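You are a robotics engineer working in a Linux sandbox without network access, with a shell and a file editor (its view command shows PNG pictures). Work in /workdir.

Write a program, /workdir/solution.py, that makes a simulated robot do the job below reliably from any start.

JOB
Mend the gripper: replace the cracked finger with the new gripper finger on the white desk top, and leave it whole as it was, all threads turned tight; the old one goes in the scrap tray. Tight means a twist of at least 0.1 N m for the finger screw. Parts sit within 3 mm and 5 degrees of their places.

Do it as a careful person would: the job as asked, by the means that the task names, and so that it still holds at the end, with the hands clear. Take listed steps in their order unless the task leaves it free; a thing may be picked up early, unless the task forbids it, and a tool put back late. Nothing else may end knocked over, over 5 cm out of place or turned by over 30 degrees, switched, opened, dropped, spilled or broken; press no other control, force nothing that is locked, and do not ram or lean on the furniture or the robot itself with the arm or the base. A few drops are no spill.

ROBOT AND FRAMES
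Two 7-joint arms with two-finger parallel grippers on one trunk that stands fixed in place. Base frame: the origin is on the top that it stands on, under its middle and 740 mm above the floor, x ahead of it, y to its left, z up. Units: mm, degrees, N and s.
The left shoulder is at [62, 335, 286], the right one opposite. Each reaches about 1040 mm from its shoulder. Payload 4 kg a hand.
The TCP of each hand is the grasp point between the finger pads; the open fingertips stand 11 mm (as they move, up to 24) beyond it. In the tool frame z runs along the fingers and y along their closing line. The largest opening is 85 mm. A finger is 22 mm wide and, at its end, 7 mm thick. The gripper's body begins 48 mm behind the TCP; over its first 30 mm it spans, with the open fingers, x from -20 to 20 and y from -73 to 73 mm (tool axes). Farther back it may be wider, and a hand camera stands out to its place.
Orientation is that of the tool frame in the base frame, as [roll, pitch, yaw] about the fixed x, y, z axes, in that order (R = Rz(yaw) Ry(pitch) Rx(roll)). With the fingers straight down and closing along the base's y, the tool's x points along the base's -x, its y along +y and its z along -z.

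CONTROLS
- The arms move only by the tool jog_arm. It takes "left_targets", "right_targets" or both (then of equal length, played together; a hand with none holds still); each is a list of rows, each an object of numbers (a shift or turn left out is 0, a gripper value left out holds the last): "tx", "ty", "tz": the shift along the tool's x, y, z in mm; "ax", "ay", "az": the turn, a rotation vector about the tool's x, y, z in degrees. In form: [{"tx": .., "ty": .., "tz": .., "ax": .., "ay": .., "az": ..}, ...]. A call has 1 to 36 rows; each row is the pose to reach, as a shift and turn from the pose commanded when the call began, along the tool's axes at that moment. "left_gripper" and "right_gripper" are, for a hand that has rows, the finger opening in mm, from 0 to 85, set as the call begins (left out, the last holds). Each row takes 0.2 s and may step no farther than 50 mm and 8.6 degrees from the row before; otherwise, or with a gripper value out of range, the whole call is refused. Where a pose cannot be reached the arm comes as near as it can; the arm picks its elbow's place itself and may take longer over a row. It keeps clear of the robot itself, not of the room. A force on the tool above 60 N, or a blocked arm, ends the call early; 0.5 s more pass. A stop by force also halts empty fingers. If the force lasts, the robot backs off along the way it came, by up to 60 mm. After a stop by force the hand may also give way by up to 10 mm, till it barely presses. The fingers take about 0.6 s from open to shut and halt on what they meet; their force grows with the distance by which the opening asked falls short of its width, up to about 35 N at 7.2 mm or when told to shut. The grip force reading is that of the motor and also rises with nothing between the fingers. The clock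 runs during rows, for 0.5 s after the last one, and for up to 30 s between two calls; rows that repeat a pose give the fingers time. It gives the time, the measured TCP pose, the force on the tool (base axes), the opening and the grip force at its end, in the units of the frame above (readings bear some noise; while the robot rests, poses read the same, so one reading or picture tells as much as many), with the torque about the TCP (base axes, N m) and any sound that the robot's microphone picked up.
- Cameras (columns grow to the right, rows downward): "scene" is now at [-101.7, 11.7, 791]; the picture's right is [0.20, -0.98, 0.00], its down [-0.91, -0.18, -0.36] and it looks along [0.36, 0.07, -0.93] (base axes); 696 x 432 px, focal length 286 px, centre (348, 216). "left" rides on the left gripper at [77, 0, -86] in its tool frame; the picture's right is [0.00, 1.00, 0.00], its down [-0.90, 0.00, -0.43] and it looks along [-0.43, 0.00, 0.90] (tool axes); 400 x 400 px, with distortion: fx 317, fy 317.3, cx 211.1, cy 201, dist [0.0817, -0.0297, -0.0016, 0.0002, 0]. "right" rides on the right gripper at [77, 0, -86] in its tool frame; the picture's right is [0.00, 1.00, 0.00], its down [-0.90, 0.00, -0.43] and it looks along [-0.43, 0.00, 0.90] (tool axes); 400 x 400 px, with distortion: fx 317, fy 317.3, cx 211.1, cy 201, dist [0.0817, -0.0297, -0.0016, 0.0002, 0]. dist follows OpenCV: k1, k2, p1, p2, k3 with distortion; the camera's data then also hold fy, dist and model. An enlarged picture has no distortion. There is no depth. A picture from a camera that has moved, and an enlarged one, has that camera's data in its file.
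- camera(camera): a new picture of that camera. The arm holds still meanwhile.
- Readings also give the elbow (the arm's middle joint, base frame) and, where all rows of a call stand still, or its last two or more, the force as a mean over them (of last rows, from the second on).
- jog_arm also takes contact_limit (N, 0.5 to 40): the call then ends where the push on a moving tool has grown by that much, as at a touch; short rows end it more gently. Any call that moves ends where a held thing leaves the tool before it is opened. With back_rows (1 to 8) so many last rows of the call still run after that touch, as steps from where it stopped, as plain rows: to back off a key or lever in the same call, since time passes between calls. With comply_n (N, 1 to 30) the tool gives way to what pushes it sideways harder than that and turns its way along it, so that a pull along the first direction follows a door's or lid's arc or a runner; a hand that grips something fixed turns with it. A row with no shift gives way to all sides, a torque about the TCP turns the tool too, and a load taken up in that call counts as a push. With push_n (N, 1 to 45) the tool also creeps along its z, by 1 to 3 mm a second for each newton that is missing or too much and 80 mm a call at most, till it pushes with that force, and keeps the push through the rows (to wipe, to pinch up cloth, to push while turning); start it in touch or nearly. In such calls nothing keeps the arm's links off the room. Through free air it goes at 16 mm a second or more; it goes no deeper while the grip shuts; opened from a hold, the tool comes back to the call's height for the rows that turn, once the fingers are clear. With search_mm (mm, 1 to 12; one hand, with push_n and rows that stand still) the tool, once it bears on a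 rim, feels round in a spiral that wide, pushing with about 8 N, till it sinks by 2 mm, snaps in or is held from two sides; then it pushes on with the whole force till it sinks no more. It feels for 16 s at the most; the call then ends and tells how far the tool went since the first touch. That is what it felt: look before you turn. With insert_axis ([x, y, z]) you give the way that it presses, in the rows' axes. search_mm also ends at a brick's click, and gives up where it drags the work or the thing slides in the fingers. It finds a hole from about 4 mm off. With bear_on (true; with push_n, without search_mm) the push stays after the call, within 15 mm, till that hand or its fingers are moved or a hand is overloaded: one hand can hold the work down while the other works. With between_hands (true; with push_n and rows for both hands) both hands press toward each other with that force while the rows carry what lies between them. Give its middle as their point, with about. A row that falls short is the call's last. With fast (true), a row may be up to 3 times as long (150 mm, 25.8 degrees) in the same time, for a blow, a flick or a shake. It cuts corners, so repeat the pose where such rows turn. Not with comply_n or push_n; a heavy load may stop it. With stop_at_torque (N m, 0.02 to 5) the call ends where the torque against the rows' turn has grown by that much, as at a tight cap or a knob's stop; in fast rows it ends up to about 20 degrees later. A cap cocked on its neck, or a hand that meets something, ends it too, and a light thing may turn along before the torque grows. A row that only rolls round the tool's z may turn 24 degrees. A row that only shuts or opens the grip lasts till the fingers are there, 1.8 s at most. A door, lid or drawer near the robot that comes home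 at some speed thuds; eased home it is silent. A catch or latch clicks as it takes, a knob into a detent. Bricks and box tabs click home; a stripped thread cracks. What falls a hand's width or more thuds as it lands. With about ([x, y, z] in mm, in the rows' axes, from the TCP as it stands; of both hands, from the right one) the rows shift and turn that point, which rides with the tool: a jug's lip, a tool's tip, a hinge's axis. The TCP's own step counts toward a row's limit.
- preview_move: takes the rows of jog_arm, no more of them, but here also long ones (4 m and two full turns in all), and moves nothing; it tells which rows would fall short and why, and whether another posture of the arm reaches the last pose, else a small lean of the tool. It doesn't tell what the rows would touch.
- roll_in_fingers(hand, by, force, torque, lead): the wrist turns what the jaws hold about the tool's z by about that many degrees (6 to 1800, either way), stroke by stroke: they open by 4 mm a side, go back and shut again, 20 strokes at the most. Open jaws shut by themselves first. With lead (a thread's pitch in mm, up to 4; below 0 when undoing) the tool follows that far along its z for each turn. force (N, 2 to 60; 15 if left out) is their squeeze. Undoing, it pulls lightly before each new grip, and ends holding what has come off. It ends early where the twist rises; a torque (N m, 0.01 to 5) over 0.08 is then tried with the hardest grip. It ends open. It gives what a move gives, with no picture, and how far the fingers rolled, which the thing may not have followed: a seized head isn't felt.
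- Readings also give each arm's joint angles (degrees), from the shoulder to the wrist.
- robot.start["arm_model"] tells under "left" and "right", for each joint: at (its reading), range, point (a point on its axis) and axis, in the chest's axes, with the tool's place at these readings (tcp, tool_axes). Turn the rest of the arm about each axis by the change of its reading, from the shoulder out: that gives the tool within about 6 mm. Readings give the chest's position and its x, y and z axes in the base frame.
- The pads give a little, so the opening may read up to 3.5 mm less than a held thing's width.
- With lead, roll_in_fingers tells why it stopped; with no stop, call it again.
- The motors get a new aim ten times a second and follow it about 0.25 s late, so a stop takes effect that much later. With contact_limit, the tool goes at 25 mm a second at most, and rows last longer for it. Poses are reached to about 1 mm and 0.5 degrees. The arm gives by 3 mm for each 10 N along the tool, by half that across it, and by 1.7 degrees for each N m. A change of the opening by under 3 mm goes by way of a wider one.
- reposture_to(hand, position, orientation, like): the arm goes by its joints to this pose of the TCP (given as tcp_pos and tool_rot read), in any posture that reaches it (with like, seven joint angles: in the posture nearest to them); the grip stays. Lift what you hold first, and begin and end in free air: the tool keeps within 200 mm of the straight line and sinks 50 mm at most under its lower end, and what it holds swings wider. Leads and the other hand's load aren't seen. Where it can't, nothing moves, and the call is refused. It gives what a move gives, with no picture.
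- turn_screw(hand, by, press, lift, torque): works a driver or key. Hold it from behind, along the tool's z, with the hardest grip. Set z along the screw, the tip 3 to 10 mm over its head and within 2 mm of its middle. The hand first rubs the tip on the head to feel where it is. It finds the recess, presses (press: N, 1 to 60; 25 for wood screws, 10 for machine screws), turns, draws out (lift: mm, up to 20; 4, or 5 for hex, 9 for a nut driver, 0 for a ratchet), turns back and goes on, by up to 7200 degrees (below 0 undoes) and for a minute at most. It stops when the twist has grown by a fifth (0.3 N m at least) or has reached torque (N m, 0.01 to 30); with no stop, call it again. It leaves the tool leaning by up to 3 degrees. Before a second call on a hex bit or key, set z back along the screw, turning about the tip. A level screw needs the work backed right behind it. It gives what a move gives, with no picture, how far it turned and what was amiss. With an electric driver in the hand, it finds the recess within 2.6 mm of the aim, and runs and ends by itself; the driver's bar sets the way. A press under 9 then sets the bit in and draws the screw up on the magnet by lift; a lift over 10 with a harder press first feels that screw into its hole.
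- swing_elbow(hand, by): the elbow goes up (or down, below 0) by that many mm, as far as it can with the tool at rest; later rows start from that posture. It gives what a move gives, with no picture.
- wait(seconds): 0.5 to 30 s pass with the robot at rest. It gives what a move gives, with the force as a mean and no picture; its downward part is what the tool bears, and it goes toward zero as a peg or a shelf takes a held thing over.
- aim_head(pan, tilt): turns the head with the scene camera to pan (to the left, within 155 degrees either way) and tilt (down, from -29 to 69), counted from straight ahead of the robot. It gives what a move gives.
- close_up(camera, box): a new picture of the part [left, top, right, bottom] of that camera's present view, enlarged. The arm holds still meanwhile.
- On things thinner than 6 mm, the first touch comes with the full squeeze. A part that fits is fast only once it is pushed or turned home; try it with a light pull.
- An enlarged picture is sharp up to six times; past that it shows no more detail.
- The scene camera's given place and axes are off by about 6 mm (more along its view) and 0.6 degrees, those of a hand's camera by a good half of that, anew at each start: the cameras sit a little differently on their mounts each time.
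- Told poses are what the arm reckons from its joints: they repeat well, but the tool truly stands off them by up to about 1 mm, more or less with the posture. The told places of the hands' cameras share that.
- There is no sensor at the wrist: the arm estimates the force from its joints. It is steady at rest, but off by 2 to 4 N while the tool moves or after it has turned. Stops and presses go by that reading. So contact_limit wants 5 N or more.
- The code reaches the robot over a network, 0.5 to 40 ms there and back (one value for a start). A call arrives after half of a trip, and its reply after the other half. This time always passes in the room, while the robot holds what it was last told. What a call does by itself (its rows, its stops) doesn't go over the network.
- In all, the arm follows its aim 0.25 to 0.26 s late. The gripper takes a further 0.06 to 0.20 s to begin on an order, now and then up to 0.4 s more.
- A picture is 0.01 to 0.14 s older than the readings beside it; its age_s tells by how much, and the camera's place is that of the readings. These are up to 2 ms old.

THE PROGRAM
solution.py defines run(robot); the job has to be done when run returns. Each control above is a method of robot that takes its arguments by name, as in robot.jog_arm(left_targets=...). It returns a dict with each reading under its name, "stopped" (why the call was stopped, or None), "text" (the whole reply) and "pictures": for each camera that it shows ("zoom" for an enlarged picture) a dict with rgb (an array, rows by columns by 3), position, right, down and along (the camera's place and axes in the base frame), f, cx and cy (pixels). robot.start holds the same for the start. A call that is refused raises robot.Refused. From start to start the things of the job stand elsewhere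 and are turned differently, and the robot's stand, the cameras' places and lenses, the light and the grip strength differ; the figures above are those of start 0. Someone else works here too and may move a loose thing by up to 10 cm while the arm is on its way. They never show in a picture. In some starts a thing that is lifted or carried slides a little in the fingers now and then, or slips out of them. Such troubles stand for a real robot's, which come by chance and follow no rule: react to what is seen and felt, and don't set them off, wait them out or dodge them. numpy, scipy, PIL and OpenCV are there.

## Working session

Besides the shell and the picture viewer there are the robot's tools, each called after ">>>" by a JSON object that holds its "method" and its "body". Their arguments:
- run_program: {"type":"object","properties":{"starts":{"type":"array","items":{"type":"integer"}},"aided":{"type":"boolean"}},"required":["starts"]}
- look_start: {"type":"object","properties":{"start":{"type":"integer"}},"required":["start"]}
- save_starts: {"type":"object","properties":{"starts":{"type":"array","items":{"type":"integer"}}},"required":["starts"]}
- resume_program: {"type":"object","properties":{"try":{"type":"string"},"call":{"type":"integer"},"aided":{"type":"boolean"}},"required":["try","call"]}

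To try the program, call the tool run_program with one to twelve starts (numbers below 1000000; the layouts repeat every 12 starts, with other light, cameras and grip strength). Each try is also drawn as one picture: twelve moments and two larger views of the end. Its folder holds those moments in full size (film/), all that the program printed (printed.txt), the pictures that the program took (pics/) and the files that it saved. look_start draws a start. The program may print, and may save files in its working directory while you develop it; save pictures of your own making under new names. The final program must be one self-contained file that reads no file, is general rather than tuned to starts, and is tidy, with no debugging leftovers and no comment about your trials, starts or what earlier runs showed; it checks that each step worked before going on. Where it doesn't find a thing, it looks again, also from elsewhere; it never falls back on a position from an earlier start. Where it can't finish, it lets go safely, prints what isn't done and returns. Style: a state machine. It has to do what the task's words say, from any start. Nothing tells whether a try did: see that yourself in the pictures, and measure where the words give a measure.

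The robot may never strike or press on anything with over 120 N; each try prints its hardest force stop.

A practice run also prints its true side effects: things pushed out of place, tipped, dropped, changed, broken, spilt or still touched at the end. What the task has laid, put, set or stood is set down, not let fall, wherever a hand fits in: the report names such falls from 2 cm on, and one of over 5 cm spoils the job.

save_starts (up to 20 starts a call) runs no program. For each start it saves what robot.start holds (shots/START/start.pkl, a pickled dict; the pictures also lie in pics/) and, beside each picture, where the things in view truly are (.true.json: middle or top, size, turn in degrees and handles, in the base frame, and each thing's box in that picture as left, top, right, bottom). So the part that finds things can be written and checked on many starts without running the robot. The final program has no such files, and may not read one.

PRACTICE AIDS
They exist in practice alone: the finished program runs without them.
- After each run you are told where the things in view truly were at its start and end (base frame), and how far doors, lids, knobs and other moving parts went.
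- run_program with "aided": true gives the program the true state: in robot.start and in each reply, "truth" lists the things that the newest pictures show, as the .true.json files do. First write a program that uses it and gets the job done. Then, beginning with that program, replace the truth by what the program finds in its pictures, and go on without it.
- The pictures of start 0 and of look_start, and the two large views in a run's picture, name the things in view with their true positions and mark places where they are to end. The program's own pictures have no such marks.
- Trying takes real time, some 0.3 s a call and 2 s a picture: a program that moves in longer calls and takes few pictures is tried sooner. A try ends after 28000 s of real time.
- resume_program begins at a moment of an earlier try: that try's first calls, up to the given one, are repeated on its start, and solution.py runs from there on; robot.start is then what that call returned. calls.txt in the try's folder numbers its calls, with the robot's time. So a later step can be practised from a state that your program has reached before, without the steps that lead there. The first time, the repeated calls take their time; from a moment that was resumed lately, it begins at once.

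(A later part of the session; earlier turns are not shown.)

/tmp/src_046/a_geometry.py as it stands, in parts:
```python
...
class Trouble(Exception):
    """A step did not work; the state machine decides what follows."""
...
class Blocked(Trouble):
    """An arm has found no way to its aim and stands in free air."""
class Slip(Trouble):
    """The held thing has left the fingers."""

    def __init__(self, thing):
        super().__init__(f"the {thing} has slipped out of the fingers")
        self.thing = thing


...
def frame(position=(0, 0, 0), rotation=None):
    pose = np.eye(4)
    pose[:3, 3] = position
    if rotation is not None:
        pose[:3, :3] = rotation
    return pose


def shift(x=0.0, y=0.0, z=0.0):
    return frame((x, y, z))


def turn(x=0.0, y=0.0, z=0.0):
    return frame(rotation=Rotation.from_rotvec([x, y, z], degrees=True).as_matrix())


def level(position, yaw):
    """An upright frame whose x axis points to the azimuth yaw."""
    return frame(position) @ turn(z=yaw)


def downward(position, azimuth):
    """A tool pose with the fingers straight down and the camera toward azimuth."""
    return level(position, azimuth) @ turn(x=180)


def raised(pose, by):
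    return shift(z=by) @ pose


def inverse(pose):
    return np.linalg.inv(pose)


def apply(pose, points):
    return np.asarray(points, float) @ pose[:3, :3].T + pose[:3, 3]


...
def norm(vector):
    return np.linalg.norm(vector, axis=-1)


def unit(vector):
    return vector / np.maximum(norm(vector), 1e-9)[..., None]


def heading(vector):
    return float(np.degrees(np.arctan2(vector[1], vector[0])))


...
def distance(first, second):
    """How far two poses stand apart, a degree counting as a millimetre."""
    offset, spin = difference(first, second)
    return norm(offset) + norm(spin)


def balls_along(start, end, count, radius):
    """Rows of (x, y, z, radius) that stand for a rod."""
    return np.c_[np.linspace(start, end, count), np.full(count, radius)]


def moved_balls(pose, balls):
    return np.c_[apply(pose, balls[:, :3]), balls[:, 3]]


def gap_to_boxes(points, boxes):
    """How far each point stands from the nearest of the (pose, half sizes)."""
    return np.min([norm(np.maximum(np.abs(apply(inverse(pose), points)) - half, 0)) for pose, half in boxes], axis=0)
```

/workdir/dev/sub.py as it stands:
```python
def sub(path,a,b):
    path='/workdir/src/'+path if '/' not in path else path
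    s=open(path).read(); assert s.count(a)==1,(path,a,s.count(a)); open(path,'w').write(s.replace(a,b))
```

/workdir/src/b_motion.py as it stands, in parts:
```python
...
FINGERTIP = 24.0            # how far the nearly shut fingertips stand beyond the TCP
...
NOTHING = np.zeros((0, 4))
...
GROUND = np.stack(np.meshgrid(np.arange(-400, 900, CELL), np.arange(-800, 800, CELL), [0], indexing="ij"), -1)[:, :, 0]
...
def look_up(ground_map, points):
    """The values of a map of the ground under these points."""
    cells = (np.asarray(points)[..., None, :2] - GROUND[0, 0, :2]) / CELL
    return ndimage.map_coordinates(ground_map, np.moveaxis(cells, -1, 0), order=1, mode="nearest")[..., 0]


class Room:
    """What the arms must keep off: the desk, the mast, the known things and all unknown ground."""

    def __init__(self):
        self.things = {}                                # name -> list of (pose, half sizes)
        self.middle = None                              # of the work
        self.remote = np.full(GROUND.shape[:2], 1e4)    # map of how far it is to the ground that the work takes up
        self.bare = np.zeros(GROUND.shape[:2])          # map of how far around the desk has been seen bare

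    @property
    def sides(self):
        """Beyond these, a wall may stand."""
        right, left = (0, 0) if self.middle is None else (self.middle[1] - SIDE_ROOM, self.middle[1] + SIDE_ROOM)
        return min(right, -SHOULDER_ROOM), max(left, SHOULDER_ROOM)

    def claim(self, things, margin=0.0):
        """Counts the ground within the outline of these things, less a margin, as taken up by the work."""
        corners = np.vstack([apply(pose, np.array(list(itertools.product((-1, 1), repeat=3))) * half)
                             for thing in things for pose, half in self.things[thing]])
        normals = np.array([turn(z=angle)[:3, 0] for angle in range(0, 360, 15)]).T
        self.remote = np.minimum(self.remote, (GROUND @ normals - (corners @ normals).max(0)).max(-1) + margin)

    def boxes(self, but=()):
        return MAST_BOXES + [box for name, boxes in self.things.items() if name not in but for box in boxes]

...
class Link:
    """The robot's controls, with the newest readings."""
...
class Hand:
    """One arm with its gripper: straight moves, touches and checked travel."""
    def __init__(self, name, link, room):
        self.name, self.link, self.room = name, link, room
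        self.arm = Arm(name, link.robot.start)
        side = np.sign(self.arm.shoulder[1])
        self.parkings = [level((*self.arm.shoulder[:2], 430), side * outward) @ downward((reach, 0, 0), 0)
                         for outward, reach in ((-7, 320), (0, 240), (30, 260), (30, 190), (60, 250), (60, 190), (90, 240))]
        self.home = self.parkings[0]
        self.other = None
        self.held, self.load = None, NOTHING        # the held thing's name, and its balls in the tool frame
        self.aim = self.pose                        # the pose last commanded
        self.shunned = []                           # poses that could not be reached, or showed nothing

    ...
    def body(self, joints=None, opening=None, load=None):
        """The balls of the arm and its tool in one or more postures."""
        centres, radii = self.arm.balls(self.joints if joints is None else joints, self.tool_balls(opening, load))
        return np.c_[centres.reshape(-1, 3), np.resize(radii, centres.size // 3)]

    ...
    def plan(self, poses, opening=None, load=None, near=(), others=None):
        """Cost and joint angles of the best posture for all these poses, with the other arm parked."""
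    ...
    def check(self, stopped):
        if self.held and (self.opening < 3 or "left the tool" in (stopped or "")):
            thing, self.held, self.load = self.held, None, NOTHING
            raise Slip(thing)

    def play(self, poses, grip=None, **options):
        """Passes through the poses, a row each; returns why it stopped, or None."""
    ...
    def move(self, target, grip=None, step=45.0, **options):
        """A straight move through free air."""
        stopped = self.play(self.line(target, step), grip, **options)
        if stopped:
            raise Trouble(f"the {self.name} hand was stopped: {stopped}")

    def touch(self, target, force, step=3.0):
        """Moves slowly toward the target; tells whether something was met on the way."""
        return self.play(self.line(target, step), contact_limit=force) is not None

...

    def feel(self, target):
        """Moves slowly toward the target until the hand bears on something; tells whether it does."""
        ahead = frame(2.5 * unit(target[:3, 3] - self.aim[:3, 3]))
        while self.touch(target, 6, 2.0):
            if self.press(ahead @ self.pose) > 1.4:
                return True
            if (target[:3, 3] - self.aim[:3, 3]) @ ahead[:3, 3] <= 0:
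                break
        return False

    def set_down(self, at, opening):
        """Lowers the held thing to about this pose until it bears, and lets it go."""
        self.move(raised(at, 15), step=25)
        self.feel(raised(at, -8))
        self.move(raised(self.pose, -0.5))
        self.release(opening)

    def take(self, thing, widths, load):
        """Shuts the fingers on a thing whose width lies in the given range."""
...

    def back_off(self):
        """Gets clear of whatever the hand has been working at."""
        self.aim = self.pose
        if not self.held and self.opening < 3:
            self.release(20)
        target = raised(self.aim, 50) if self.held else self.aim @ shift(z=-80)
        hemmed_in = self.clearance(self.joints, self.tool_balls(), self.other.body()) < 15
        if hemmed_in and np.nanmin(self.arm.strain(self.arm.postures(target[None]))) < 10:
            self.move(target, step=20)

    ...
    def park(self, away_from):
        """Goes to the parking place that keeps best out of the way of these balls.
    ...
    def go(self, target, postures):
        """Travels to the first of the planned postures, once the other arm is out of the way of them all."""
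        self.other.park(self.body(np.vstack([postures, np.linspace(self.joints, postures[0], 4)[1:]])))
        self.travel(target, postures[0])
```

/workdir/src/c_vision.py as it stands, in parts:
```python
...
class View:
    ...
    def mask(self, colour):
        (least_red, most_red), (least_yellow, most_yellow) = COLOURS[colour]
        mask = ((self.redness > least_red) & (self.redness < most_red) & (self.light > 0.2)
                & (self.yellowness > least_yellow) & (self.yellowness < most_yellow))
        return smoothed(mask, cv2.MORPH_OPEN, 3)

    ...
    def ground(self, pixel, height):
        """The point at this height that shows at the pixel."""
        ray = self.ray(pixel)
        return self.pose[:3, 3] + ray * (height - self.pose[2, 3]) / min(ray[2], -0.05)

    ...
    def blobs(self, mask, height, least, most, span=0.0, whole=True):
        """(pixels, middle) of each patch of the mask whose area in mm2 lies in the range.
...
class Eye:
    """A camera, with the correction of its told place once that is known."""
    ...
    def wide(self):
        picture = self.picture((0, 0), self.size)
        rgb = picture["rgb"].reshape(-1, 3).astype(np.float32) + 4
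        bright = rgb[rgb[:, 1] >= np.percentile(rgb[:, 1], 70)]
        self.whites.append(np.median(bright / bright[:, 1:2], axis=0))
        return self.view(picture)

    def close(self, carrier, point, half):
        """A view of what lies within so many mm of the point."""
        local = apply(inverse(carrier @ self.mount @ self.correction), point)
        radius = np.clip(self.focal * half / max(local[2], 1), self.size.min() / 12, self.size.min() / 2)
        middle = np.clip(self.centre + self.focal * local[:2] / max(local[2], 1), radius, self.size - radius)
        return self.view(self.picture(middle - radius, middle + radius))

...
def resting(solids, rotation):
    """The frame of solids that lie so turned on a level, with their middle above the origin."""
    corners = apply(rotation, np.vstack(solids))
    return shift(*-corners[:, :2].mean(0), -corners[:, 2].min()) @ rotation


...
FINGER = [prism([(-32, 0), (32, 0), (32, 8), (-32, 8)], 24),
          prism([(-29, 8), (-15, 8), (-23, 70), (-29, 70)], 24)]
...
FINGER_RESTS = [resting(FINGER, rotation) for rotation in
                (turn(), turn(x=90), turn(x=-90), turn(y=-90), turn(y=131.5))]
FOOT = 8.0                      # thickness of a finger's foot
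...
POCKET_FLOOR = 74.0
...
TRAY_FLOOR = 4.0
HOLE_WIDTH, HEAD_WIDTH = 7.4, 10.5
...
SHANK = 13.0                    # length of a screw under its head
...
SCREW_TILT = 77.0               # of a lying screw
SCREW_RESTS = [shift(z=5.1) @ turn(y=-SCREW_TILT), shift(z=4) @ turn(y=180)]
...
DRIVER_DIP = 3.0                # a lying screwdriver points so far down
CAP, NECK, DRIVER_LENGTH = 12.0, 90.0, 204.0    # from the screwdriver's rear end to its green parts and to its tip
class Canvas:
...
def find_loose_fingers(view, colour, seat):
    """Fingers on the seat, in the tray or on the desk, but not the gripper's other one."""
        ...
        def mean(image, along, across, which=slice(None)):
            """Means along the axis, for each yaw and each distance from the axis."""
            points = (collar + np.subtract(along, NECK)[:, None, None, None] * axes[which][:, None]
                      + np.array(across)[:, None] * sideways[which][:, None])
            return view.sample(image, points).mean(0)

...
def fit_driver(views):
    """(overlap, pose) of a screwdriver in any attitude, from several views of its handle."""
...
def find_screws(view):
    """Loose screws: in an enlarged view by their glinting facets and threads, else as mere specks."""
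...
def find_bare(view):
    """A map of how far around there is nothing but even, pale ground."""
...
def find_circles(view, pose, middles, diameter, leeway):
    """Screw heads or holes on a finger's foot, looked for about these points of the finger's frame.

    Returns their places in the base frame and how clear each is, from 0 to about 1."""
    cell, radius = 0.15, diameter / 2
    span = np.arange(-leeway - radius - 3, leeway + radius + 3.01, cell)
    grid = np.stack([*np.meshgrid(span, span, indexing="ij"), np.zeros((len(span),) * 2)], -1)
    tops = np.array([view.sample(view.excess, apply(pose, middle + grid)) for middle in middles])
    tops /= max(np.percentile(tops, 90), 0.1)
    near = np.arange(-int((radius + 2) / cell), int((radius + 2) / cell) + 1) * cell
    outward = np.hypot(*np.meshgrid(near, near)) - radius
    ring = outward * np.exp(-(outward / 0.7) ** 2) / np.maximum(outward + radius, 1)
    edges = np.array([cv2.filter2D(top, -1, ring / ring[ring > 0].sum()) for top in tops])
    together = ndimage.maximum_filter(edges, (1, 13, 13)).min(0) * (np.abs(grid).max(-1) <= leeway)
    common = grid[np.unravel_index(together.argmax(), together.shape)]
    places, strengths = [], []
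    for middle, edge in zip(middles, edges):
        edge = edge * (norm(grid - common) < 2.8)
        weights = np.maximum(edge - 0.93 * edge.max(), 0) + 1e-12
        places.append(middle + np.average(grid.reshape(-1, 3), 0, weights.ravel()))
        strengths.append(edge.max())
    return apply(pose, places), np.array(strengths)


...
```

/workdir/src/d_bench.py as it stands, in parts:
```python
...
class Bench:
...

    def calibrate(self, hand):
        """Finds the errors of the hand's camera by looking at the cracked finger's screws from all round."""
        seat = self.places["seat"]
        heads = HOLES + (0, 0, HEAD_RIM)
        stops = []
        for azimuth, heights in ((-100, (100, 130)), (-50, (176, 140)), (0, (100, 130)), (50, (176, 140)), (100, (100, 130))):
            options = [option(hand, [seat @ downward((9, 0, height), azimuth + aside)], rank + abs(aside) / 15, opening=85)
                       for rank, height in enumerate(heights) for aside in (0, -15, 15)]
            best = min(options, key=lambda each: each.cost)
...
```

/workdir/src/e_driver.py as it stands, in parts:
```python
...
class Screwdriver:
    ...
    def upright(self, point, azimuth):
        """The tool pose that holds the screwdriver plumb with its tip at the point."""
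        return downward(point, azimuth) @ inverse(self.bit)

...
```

```bash
cd /workdir && git init -q 2>/dev/null; mv src/d_bench.py src/e_bench.py && mv src/e_driver.py src/f_driver.py && mv src/f_job.py src/g_job.py && rm -rf .git && cat > src/d_parts.py <<'EOF'

# ---------------------------------------------------------------- the loose parts and how they are held

class Grasp(namedtuple("Grasp", "pose width penalty")):
    """The tool's pose in a part's frame, the part's width between the pads, and a cost."""

    @property
    def opening(self):
        return 7 + 1.45 * self.width

    def fits(self, place):
        """Whether it comes from above and keeps the fingertips off the ground."""
        at = place @ self.pose
        return at[2, 2] < -0.45 and apply(at, [(-11, 0, FINGERTIP), (11, 0, FINGERTIP)])[:, 2].min() > 0.5


def either_way(at, back, width, penalty=0.0):
    """Two grasps that come down the z axis of a frame, with the camera on one side and on the other."""
    return [Grasp(at @ downward((0, 0, back), azimuth), width, penalty + azimuth / 300) for azimuth in (0, 180)]


def joined(lists):
    return list(itertools.chain.from_iterable(lists))


def handle_grasps(along, width):
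    """Across the screwdriver, so far from its rear end."""
    return joined(either_way(shift(x=along) @ turn(x=roll) @ turn(y=pitch - DRIVER_DIP), 15 + abs(roll) / 7 + abs(pitch) / 14,
                             width, (pitch / 20) ** 2 + (roll / 12) ** 2)
                  for pitch in (0, -12, 12, -24, 24, -34, 34) for roll in (0, -14, 14, -28, 28))


def head_pinches(lean):
    """By the head of a lying screw, the hand leaning toward the head, with the lower corner of the fingertips."""
    inward = 11.0 if abs(lean) < 25 else 3.4
    depth = (4.7 - inward * np.sin(np.radians(abs(lean)))) / np.cos(np.radians(lean))
    at = shift(z=2) @ turn(y=SCREW_TILT - lean) @ shift(x=np.sign(lean) * (11 - inward))
    return either_way(at, FINGERTIP - depth, HEAD_WIDTH, abs(lean) / 30)


# A finger: by the sides of its upright; a fallen one also by its corner, by its foot or by the faces of its upright.
UPRIGHT_GRASPS = joined(either_way(shift(-25, 0, 60) @ turn(y=lean), 15, 22.5, (lean / 28) ** 2)
                        for lean in (0, 15, -15, 30, -30, 45, 60))
FALLEN_GRASPS = joined(
    [either_way(shift(-19, 0, 11) @ turn(y=45), FINGERTIP, 24, 1), either_way(shift(18, 0, 4) @ turn(y=90), 14, 24, 2)]
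    + [either_way(shift(-24, 0, 8) @ turn(y=lean), 14, 24, 1) for lean in (-160, -132, -104)]
    + [either_way(shift(-24.5, 0, 44) @ turn(z=90) @ turn(y=lean), FINGERTIP - 2, 12, 2) for lean in (-90, -55, -35, 35, 55, 90)])

# A screw: standing in a finger, clear of the upright; lying, so that its shank sticks out; and in any way at all.
STANDING_PINCHES = (either_way(shift(3, 0, 2 + FOOT - SHANK), FINGERTIP + FOOT - 8, HEAD_WIDTH)
                    + either_way(shift(1, 0, 4.1 + FOOT - SHANK) @ turn(y=12), FINGERTIP, HEAD_WIDTH, 2.4))
CORNER_PINCHES = head_pinches(55)
LOOSE_PINCHES = joined([head_pinches(lean) for lean in (0, -35, 35, 55)] + [
    either_way(shift(z=2) @ turn(y=180), FINGERTIP - 1.3, HEAD_WIDTH)] + [
    either_way(shift(0, aside, -4.5) @ turn(y=SCREW_TILT) @ turn(z=90), FINGERTIP - 3, 17, 4) for aside in (0, -7, 7)])

# The screwdriver: by its neck, so that the other hand can take it; from behind, to work it; and in any way at all.
NECK_GRASPS = handle_grasps(NECK, 27)
REAR_GRASPS = joined(either_way(shift(x=42) @ turn(y=-90) @ turn(z=roll), 0, 33.5, 3) for roll in (0, 45, 90, 135))
DRIVER_GRASPS = NECK_GRASPS + [grasp for along in (30, 55) for grasp in handle_grasps(along, 32) if grasp.penalty < 3]

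# The first of a part's rests is how it is wanted; from tipped it sinks into a rest from which it can be righted.
Part = namedtuple("Part", "rests tipped grasps balls")
FINGER_PART = Part(FINGER_RESTS, resting(FINGER, turn(x=42) @ FINGER_RESTS[-1]), UPRIGHT_GRASPS + FALLEN_GRASPS,
                   np.vstack([balls_along((-22, 0, 4), (22, 0, 4), 3, 14), balls_along((-22, 0, 28), (-25, 0, 58), 2, 15)]))
PARTS = {"new finger": FINGER_PART, "old finger": FINGER_PART,
         "screw": Part(SCREW_RESTS, shift(z=12) @ turn(y=130), LOOSE_PINCHES, balls_along((0, 0, 0), (0, 0, -8), 2, 6)),
         "screwdriver": Part([shift(z=13) @ turn(y=DRIVER_DIP) @ shift(x=-NECK)], None, DRIVER_GRASPS,
                             np.vstack([balls_along((14, 0, 0), (96, 0, 0), 5, 17), balls_along((120, 0, 0), (200, 0, 0), 5, 5)]))}
FINGER_BOXES = [((0, 0, 4), (32, 12, 4)), ((-23, 0, 39), (9, 12, 31))]
BOXES = {"seat": [((-49, 0, -69), (98, 60, 5)), ((-49, 0, -41), (88, 27, 30)), ((-49, 0, -2), (86, 17, 10)),
                  ((-24, 0, 36), (9, 13, 34)), ((-74, 0, 36), (9, 13, 34))],
         "tray": [((68, 0, 14), (2, 55, 14)), ((-68, 0, 14), (2, 55, 14)), ((0, 53, 14), (70, 2, 14)), ((0, -53, 14), (70, 2, 14))],
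         "screwdriver": [((109, 0, 0), (95, 16, 16))], "screw": [((0, 0, -4), (5, 5, 9))],
         "new finger": FINGER_BOXES, "old finger": FINGER_BOXES}


def load_of(thing, grasp):
    """The balls of a held part, in the tool frame."""
    return moved_balls(inverse(grasp.pose), PARTS[thing].balls)


def middle_of(thing, pose):
    return apply(pose, PARTS[thing].balls[:, :3].mean(0)) if thing in PARTS else pose[:3, 3]
EOF
sed -i 's/either_way(shift(3, 0, 2 + FOOT - SHANK), FINGERTIP + FOOT - 8, HEAD_WIDTH)/either_way(shift(3, 0, -3), FINGERTIP, HEAD_WIDTH)/; s/either_way(shift(1, 0, 4.1 + FOOT - SHANK) @ turn(y=12)/either_way(shift(1, 0, -0.9) @ turn(y=12)/' src/d_parts.py
cat > /tmp/e.py <<'EOF'
exec(open('/workdir/dev/sub.py').read())
A,B,C,E='a_geometry.py','b_motion.py','c_vision.py','e_bench.py'
sub(A,'''    def __init__(self, thing):
        super().__init__(f"the {thing} has slipped out of the fingers")
        self.thing = thing
''','''    def __init__(self, thing, where):
        super().__init__(f"the {thing} has slipped out of the fingers")
        self.thing, self.where = thing, where


class HandNeeded(Exception):
    """The hand that holds the screwdriver is needed for something else."""
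''')
sub(B,'''        self.held, self.load = None, NOTHING        # the held thing's name, and its balls in the tool frame
''','''        self.held, self.grasp = None, None          # the held part's name, and how it is held
        self.stopover = None                        # where it is to be put down on its way, if anywhere
''')
sub(B,'''    @property
    def busy(self):''','''    @property
    def load(self):
        return load_of(self.held, self.grasp) if self.held else NOTHING

    @property
    def busy(self):''')
sub(B,'''            thing, self.held, self.load = self.held, None, NOTHING
            raise Slip(thing)
''','''            thing, self.held = self.held, None
            raise Slip(thing, self.pose[:3, 3])
''')
s=open('/workdir/src/'+B).read()
a=s.index('    def set_down('); b=s.index('    def back_off')
s=s[:a]+'''    def take(self, thing, grasp, stopover=None):
        """Shuts the fingers on a part, and checks its width."""
        self.play([self.aim], 0)
        found = self.opening
        if abs(found - grasp.width) > 2 + 0.17 * grasp.width:
            self.release(max(grasp.opening, min(found + 10, 85)))
            raise Trouble(f"the {self.name} hand shut to {found:.0f} mm and has not got the {thing}")
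        self.held, self.grasp, self.stopover = thing, grasp, stopover

    def release(self, opening=None):
        self.held = None
        self.play([self.aim], opening or self.grasp.opening)

    def set_down(self, at):
        """Lowers the held part to about this pose of the tool until it bears, and lets it go."""
        self.move(raised(at, 15), step=25)
        self.feel(raised(at, -8))
        self.move(raised(self.pose, -0.5))
        self.release()

'''+s[b:]
open('/workdir/src/'+B,'w').write(s)
sub(B,'''    def boxes(self, but=()):''','''    def knows(self, point):
        """Whether the point lies among the work or on bare desk, and so not on some other thing."""
        around = point + np.array([turn(z=angle)[:3, 0] * reach for angle in range(0, 360, 30) for reach in (20, 40, 60)])
        return look_up(self.remote, point) < 40 or look_up(self.bare, around).max() > 45

    def boxes(self, but=()):''')
sub(C,'''    together = ndimage.maximum_filter(edges, (1, 13, 13)).min(0)''','''    together = ndimage.maximum_filter(edges, (1, 13, 13)).mean(0)''')

s=open('/workdir/src/'+E).read()
cal=s[s.index('    def calibrate('):]
s='''
# ---------------------------------------------------------------- the bench: finding, fetching and putting things

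SURE = 0.85                 # the least score at which a thing counts as found
LOOK_BACK = 130.0           # a hand looks at a part from so far before its grasp
DESK_CORNERS = [(x, y, 0) for x in (-90, 700) for y in (-520, 520)]
Option = namedtuple("Option", "cost hand poses joints detail stopover", defaults=[None])


def option(hand, poses, penalty=0.0, detail=None, **circumstances):
    cost, joints = hand.plan(poses, **circumstances)
    return Option(cost + penalty, hand, poses, joints, detail)


def dearer(way, by):
    return way._replace(cost=way.cost + by)


def least(options):
    return min((each.cost for each in options), default=np.inf)


def cheapest(options, purpose):
    best = min(options, key=lambda each: each.cost, default=None)
    if best is None or not np.isfinite(best.cost):
        raise Blocked(f"no arm can reach {purpose}")
    return best


def way_down(hand, place, grasp, near):
    """How a hand puts a part in a place: down from above, then back along its fingers."""
    at = place @ grasp.pose
    return option(hand, [raised(at, 80), at, at @ shift(z=-LOOK_BACK)], 0.0, grasp, opening=grasp.opening, load=NOTHING, near=near)


def ground_under(finger):
    """The height of what a finger with this pose rests on."""
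    return round(apply(finger, np.vstack(FINGER))[:, 2].min())


class Bench:
    """The two hands, the cameras and what is known of the things on the desk."""

    def __init__(self, robot):
        self.link, self.room = Link(robot), Room()
        self.hands = left, right = [Hand(name, self.link, self.room) for name in ("left", "right")]
        left.other, right.other = right, left
        self.head = Eye("scene", self.link)
        self.eyes = {hand: Eye(hand.name, self.link, hand.pose) for hand in self.hands}
        self.places = {}            # thing -> its pose when last seen
        self.lost = set()           # things that are there no more
        self.propped = False        # whether the screwdriver leans on something
        self.misses = []            # points where a closer look did not bear out what was seen
        self.bare = self.room.bare  # the newest map of the bare desk
        self.seats = {}             # calibrated hand -> the cracked finger's seat as that hand reckons it

    def note(self, thing, pose):
        self.places[thing] = pose
        self.lost.discard(thing)
        if "finger" not in thing or self.support(thing) != "seat":
            self.room.things[thing] = [(pose @ frame(middle), half) for middle, half in BOXES[thing]]
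            self.room.claim([thing], 15)
        if thing == "seat":
            self.room.middle = apply(pose, BOXES["seat"][0][0])

    def mislay(self, thing, where=None):
        self.lost.add(thing)
        self.room.things.pop(thing, None)
        if where is not None:
            self.places[thing] = frame(where)

    def holder(self, thing):
        return next((hand for hand in self.hands if hand.held == thing), None)

    def support(self, finger):
        """What a finger rests on, as far as is known."""
        if finger not in self.places or finger in self.lost or self.holder(finger):
            return None
        return {TRAY_FLOOR: "tray", POCKET_FLOOR: "seat"}.get(ground_under(self.places[finger]), "desk")

    # looking

    def view(self, hand, point, half):
        return self.eyes[hand].close(hand.pose, point, half)

    def panorama(self):
        view = self.head.panorama(DESK_CORNERS)
        self.bare = find_bare(view)
        self.room.bare = np.maximum(self.room.bare, self.bare)
        return view

    def overlook(self, point, earlier=()):
        """Brings a hand's camera high over the point, well away from those of earlier views; returns the hand."""
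        def sameness(hand, pose):
            camera = apply(pose, self.eyes[hand].mount[:3, 3])
            return sum(max(0.0, 6 - norm(camera - view.pose[:3, 3]) / 25) for view in earlier)

        options = [option(hand, [pose], hand.busy + distance(hand.pose, pose) / 300 + norm(aside) / 150 + sameness(hand, pose))
                   for hand in self.hands for azimuth in range(0, 360, 45)
                   for aside in ((0, 0, 0), (0, -100, 0), (0, 100, 0), (120, 0, 0), (240, 0, 0))
                   for pose in [level((*point[:2], 480 if hand.held else 360), azimuth) @ downward(aside, 0)]]
        best = cheapest(options, "a place to look from")
        best.hand.go(best.poses[0], best.joints)
        return best.hand

    def candidates(self, thing, view):
        """(score, pose) of what looks like the thing, best first."""
        room = self.room
        if "finger" in thing:
            found = find_loose_fingers(view, "tan" if thing == "old finger" else "orange", self.places["seat"])
        elif thing == "screw":
            found = [(score + 0.04 * (look_up(room.bare, pose[:3, 3]) > 12), pose) for score, pose in find_screws(view)
                     if gap_to_boxes(pose[:3, 3], room.boxes(but=["screw", "tray"])) > 7]
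        else:
            found = {"seat": find_mounts, "tray": find_trays, "screwdriver": find_drivers}[thing](view)
        found = [(score - 0.07 * any(norm(pose[:3, 3] - miss) < 30 for miss in self.misses), pose) for score, pose in found
                 if not self.seats or thing == "screwdriver" or room.knows(pose[:3, 3])]
        last = self.places[thing][:3, 3] if thing in self.places else np.full(3, 1e4)
        return sorted(found, key=lambda each: -each[0] - 0.03 * (norm(each[1][:3, 3] - last) < 30))

    def spot(self, thing, view, hand=None):
        """Notes the thing's pose if the view shows it clearly; given the hand that sees it, enlarges what is doubtful."""
        found = self.candidates(thing, view)
        if thing == "screwdriver" and thing in self.lost:
            return bool(found) and self.size_up(apply(found[0][1], (NECK, 0, 0)))
        if found and found[0][0] > SURE:
            self.note(thing, found[0][1])
            return True
        return hand is not None and thing in PARTS and any(
            self.spot(thing, self.close_view(hand, thing, pose)) for score, pose in found[:4] if score > 0.5)

    def close_view(self, hand, thing, pose):
        return self.view(hand, middle_of(thing, pose), 14 + np.ptp(PARTS[thing].balls[:, :3], axis=0).max())

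    def look(self, hand, thing):
        return self.spot(thing, self.eyes[hand].wide(), hand)

    def size_up(self, point):
        """Looks at a fallen screwdriver from three sides, since it may lean on something."""
        views = []
        for _ in range(3):
            views.append(self.eyes[self.overlook(point, views)].wide())
            greens = [middle for _, middle in views[-1].blobs(views[-1].mask("green"), 60, 60, 4000, whole=False)]
            point = np.mean(greens, axis=0) if greens else point
        score, pose = fit_driver(views)
        if score < 0.7:
            return False
        neck = apply(pose, (NECK, 0, 0))
        self.propped = max(neck[2], apply(pose, (CAP, 0, 0))[2] - 3) > 20
        self.note("screwdriver", pose if self.propped else level((*neck[:2], 0), heading(pose[:3, 0])) @ PARTS["screwdriver"].rests[0])
        return True

    def search(self, thing, panorama=None):
        """Looks for the thing with the head's camera, then with the hands' from ever farther afield."""
        if panorama is None:
            for hand in self.hands:
                hand.park(hand.other.body())
            panorama = self.panorama()
        if self.spot(thing, panorama) or any(self.look(hand, thing) for hand in self.hands):
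            return
        middle = self.places.get(thing, self.places.get("seat", shift(250)))[:2, 3]
        grid = sorted(itertools.product((100, 320, 540), (-440, -220, 0, 220, 440)), key=lambda at: norm(at - middle))
        doubtful = [pose[:2, 3] for score, pose in self.candidates(thing, panorama)[:2] if score > 0.5]
        for point in doubtful[:1] + [middle] + doubtful[1:] + grid:
            try:
                hand = self.overlook(point)
            except Blocked:
                continue
            view = self.eyes[hand].wide()
            self.room.bare = np.maximum(self.room.bare, find_bare(view))
            if self.spot(thing, view, hand):
                return
        raise Trouble(f"the {thing} is nowhere to be seen")

'''+cal+'''
    # fetching and putting

    def picks(self, thing, pose, grasps, near=None):
        """The ways to take up a part that has this pose; each begins with a pose to look from."""
        for hand, grasp in itertools.product(self.hands, grasps):
            if grasp.fits(pose):
                way = way_down(hand, pose, grasp, near or [thing])
                if np.isfinite(way.cost):
                    yield Option(way.cost + grasp.penalty + hand.busy, hand, way.poses[::-1], way.joints[::-1], grasp)

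    def free_spots(self, point):
        """Some free points of the desk, near the work and near this point."""
        bare = GROUND[::4, ::4][self.bare[::4, ::4] > 45]
        spots = []
        for spot in bare[np.argsort(norm(bare - point) + 2 * np.maximum(look_up(self.room.remote, bare), 0))]:
            if len(spots) < 12 and all(norm(spot - other) > 65 for other in spots) and gap_to_boxes(spot, self.room.boxes()) > 42:
                spots.append(spot)
        return spots

    def has_room(self, thing, place):
        balls = moved_balls(place, PARTS[thing].balls)
        gaps = np.minimum(look_up(self.bare, balls), gap_to_boxes(balls[:, :3], self.room.boxes(but=[thing])) - 10)
        return (gaps - balls[:, 3]).min() > 5

    def stopovers(self, thing, pose, onward):
        """The ways to put a part elsewhere on the desk, so that onward has a way from there, or soon will."""
        part = PARTS[thing]
        picks = sorted(self.picks(thing, pose, part.grasps), key=lambda pick: pick.cost)[:50]
        wanted, lying = part.rests[0], max(part.rests, key=lambda rest: rest[2, :3] @ pose[2, :3])
        righting = [grasp for grasp in part.grasps if grasp.fits(wanted)]
        prospects = [(wanted, lambda place: least(onward(place)))]
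        if lying is not wanted:
            prospects += [(part.tipped, lambda place: 40), (lying, lambda place: 20 + least(self.picks(thing, place, righting)))]
        for spot, yaw, (rest, prospect) in itertools.product(self.free_spots(middle_of(thing, pose)), range(0, 360, 45), prospects):
            place = level(spot, yaw) @ rest
            ways = [dearer(pick, way_down(pick.hand, place, pick.detail, [thing]).cost)
                    for pick in picks if pick.detail.fits(place)] if self.has_room(thing, place) else []
            if np.isfinite(least(ways)):
                yield dearer(cheapest(ways, "the desk"), prospect(place) + distance(pose, place) / 150)._replace(stopover=place)

    def approach(self, thing, options_for):
        """Brings a hand over the thing, looking again until it lies where the plan has it.

        options_for gives the ways to deal with the thing at a pose; each begins with a pose to look from."""
        for _ in range(6):
            planned = self.places[thing]
            best = cheapest(options_for(planned), f"the {thing}")
            if best.hand.held and thing != "tray":
                raise HandNeeded
            best.hand.go(best.poses[0], best.joints)
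            if not best.hand.held:
                best.hand.release(best.detail.opening)
            if thing == "screwdriver" and self.propped:
                return best
            if not self.look(best.hand, thing):
                best.hand.shunned.append(best.poses[0])
                self.misses.append(planned[:3, 3])
                self.search(thing)
            elif distance(planned, self.places[thing]) < 30 or thing == "tray" and norm((planned - self.places[thing])[:3, 3]) < 25:
                return best
        raise Trouble(f"the {thing} does not stay where it was seen")

    def fetch(self, thing, onward):
        """Grips a part: for its goal if onward has a way there, else for a stopover. Returns the hand."""
        def options(pose):
            direct = list(onward(pose))
            return direct if np.isfinite(least(direct)) else self.stopovers(thing, pose, onward)

        best = self.approach(thing, options)
        hand, grasp, seen = best.hand, best.detail, self.places[thing]
        hand.move(seen @ grasp.pose @ shift(z=-70))
        if thing == "screwdriver" and self.propped:
            self.mislay(thing)
        elif self.spot(thing, self.close_view(hand, thing, seen)) and distance(seen, self.places[thing]) > 15:
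            raise Trouble(f"the {thing} is not quite where it seemed to be")
        at = self.places[thing] @ grasp.pose
        hand.move(at @ shift(z=-32))
        if hand.feel(at, 4.0) and distance(hand.pose, at) > 8:
            hand.shunned.append(best.poses[0])
            raise Trouble(f"something is in the way of the {thing}")
        hand.take(thing, grasp, best.stopover)
        self.lost.discard(thing)
        self.room.things.pop(thing, None)
        return hand

    def put(self, hand, place, near):
        """Sets the held part down in a place, and draws the hand back to look from."""
        thing, best = hand.held, cheapest([way_down(hand, place, hand.grasp, near)], f"a place for the {hand.held}")
        if distance(hand.aim, best.poses[0]) > 5:
            hand.go(best.poses[0], best.joints)
        hand.set_down(best.poses[1])
        self.note(thing, place)
        hand.move(best.poses[2])

    def put_aside(self, hand):
        """Lowers whatever the hand holds onto a free spot, as flat as it can, and lets it go."""
        options = []
        for spot, azimuth, lean in itertools.product(self.free_spots(hand.pose[:3, 3]), range(0, 360, 60), (0, 30, 60)):
            pose = turn(z=azimuth) @ turn(y=lean) @ turn(x=180)
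            load = moved_balls(pose, hand.load)
            at = frame(spot - (*load[:, :2].mean(0), (load[:, 2] - load[:, 3]).min())) @ pose
            options.append(option(hand, [raised(at, 80), at], moved_balls(at, hand.load)[:, 2].mean() / 10))
        thing, best = hand.held, cheapest(options, "a free spot")
        hand.go(best.poses[0], best.joints)
        hand.set_down(raised(best.poses[1], -5))
        self.mislay(thing, hand.pose[:3, 3])
        hand.back_off()
'''
open('/workdir/src/'+E,'w').write(s)
sub(B,'''    def feel(self, target):
        """Moves slowly toward the target until the hand bears on something; tells whether it does."""
        ahead = frame(2.5 * unit(target[:3, 3] - self.aim[:3, 3]))
        while self.touch(target, 6, 2.0):''','''    def feel(self, target, step=2.0):
        """Moves slowly toward the target until the hand bears on something; tells whether it does."""
        ahead = frame(2.5 * unit(target[:3, 3] - self.aim[:3, 3]))
        while self.touch(target, 3 * step, step):''')
EOF
python3 /tmp/e.py
```

```text
(no output)
```

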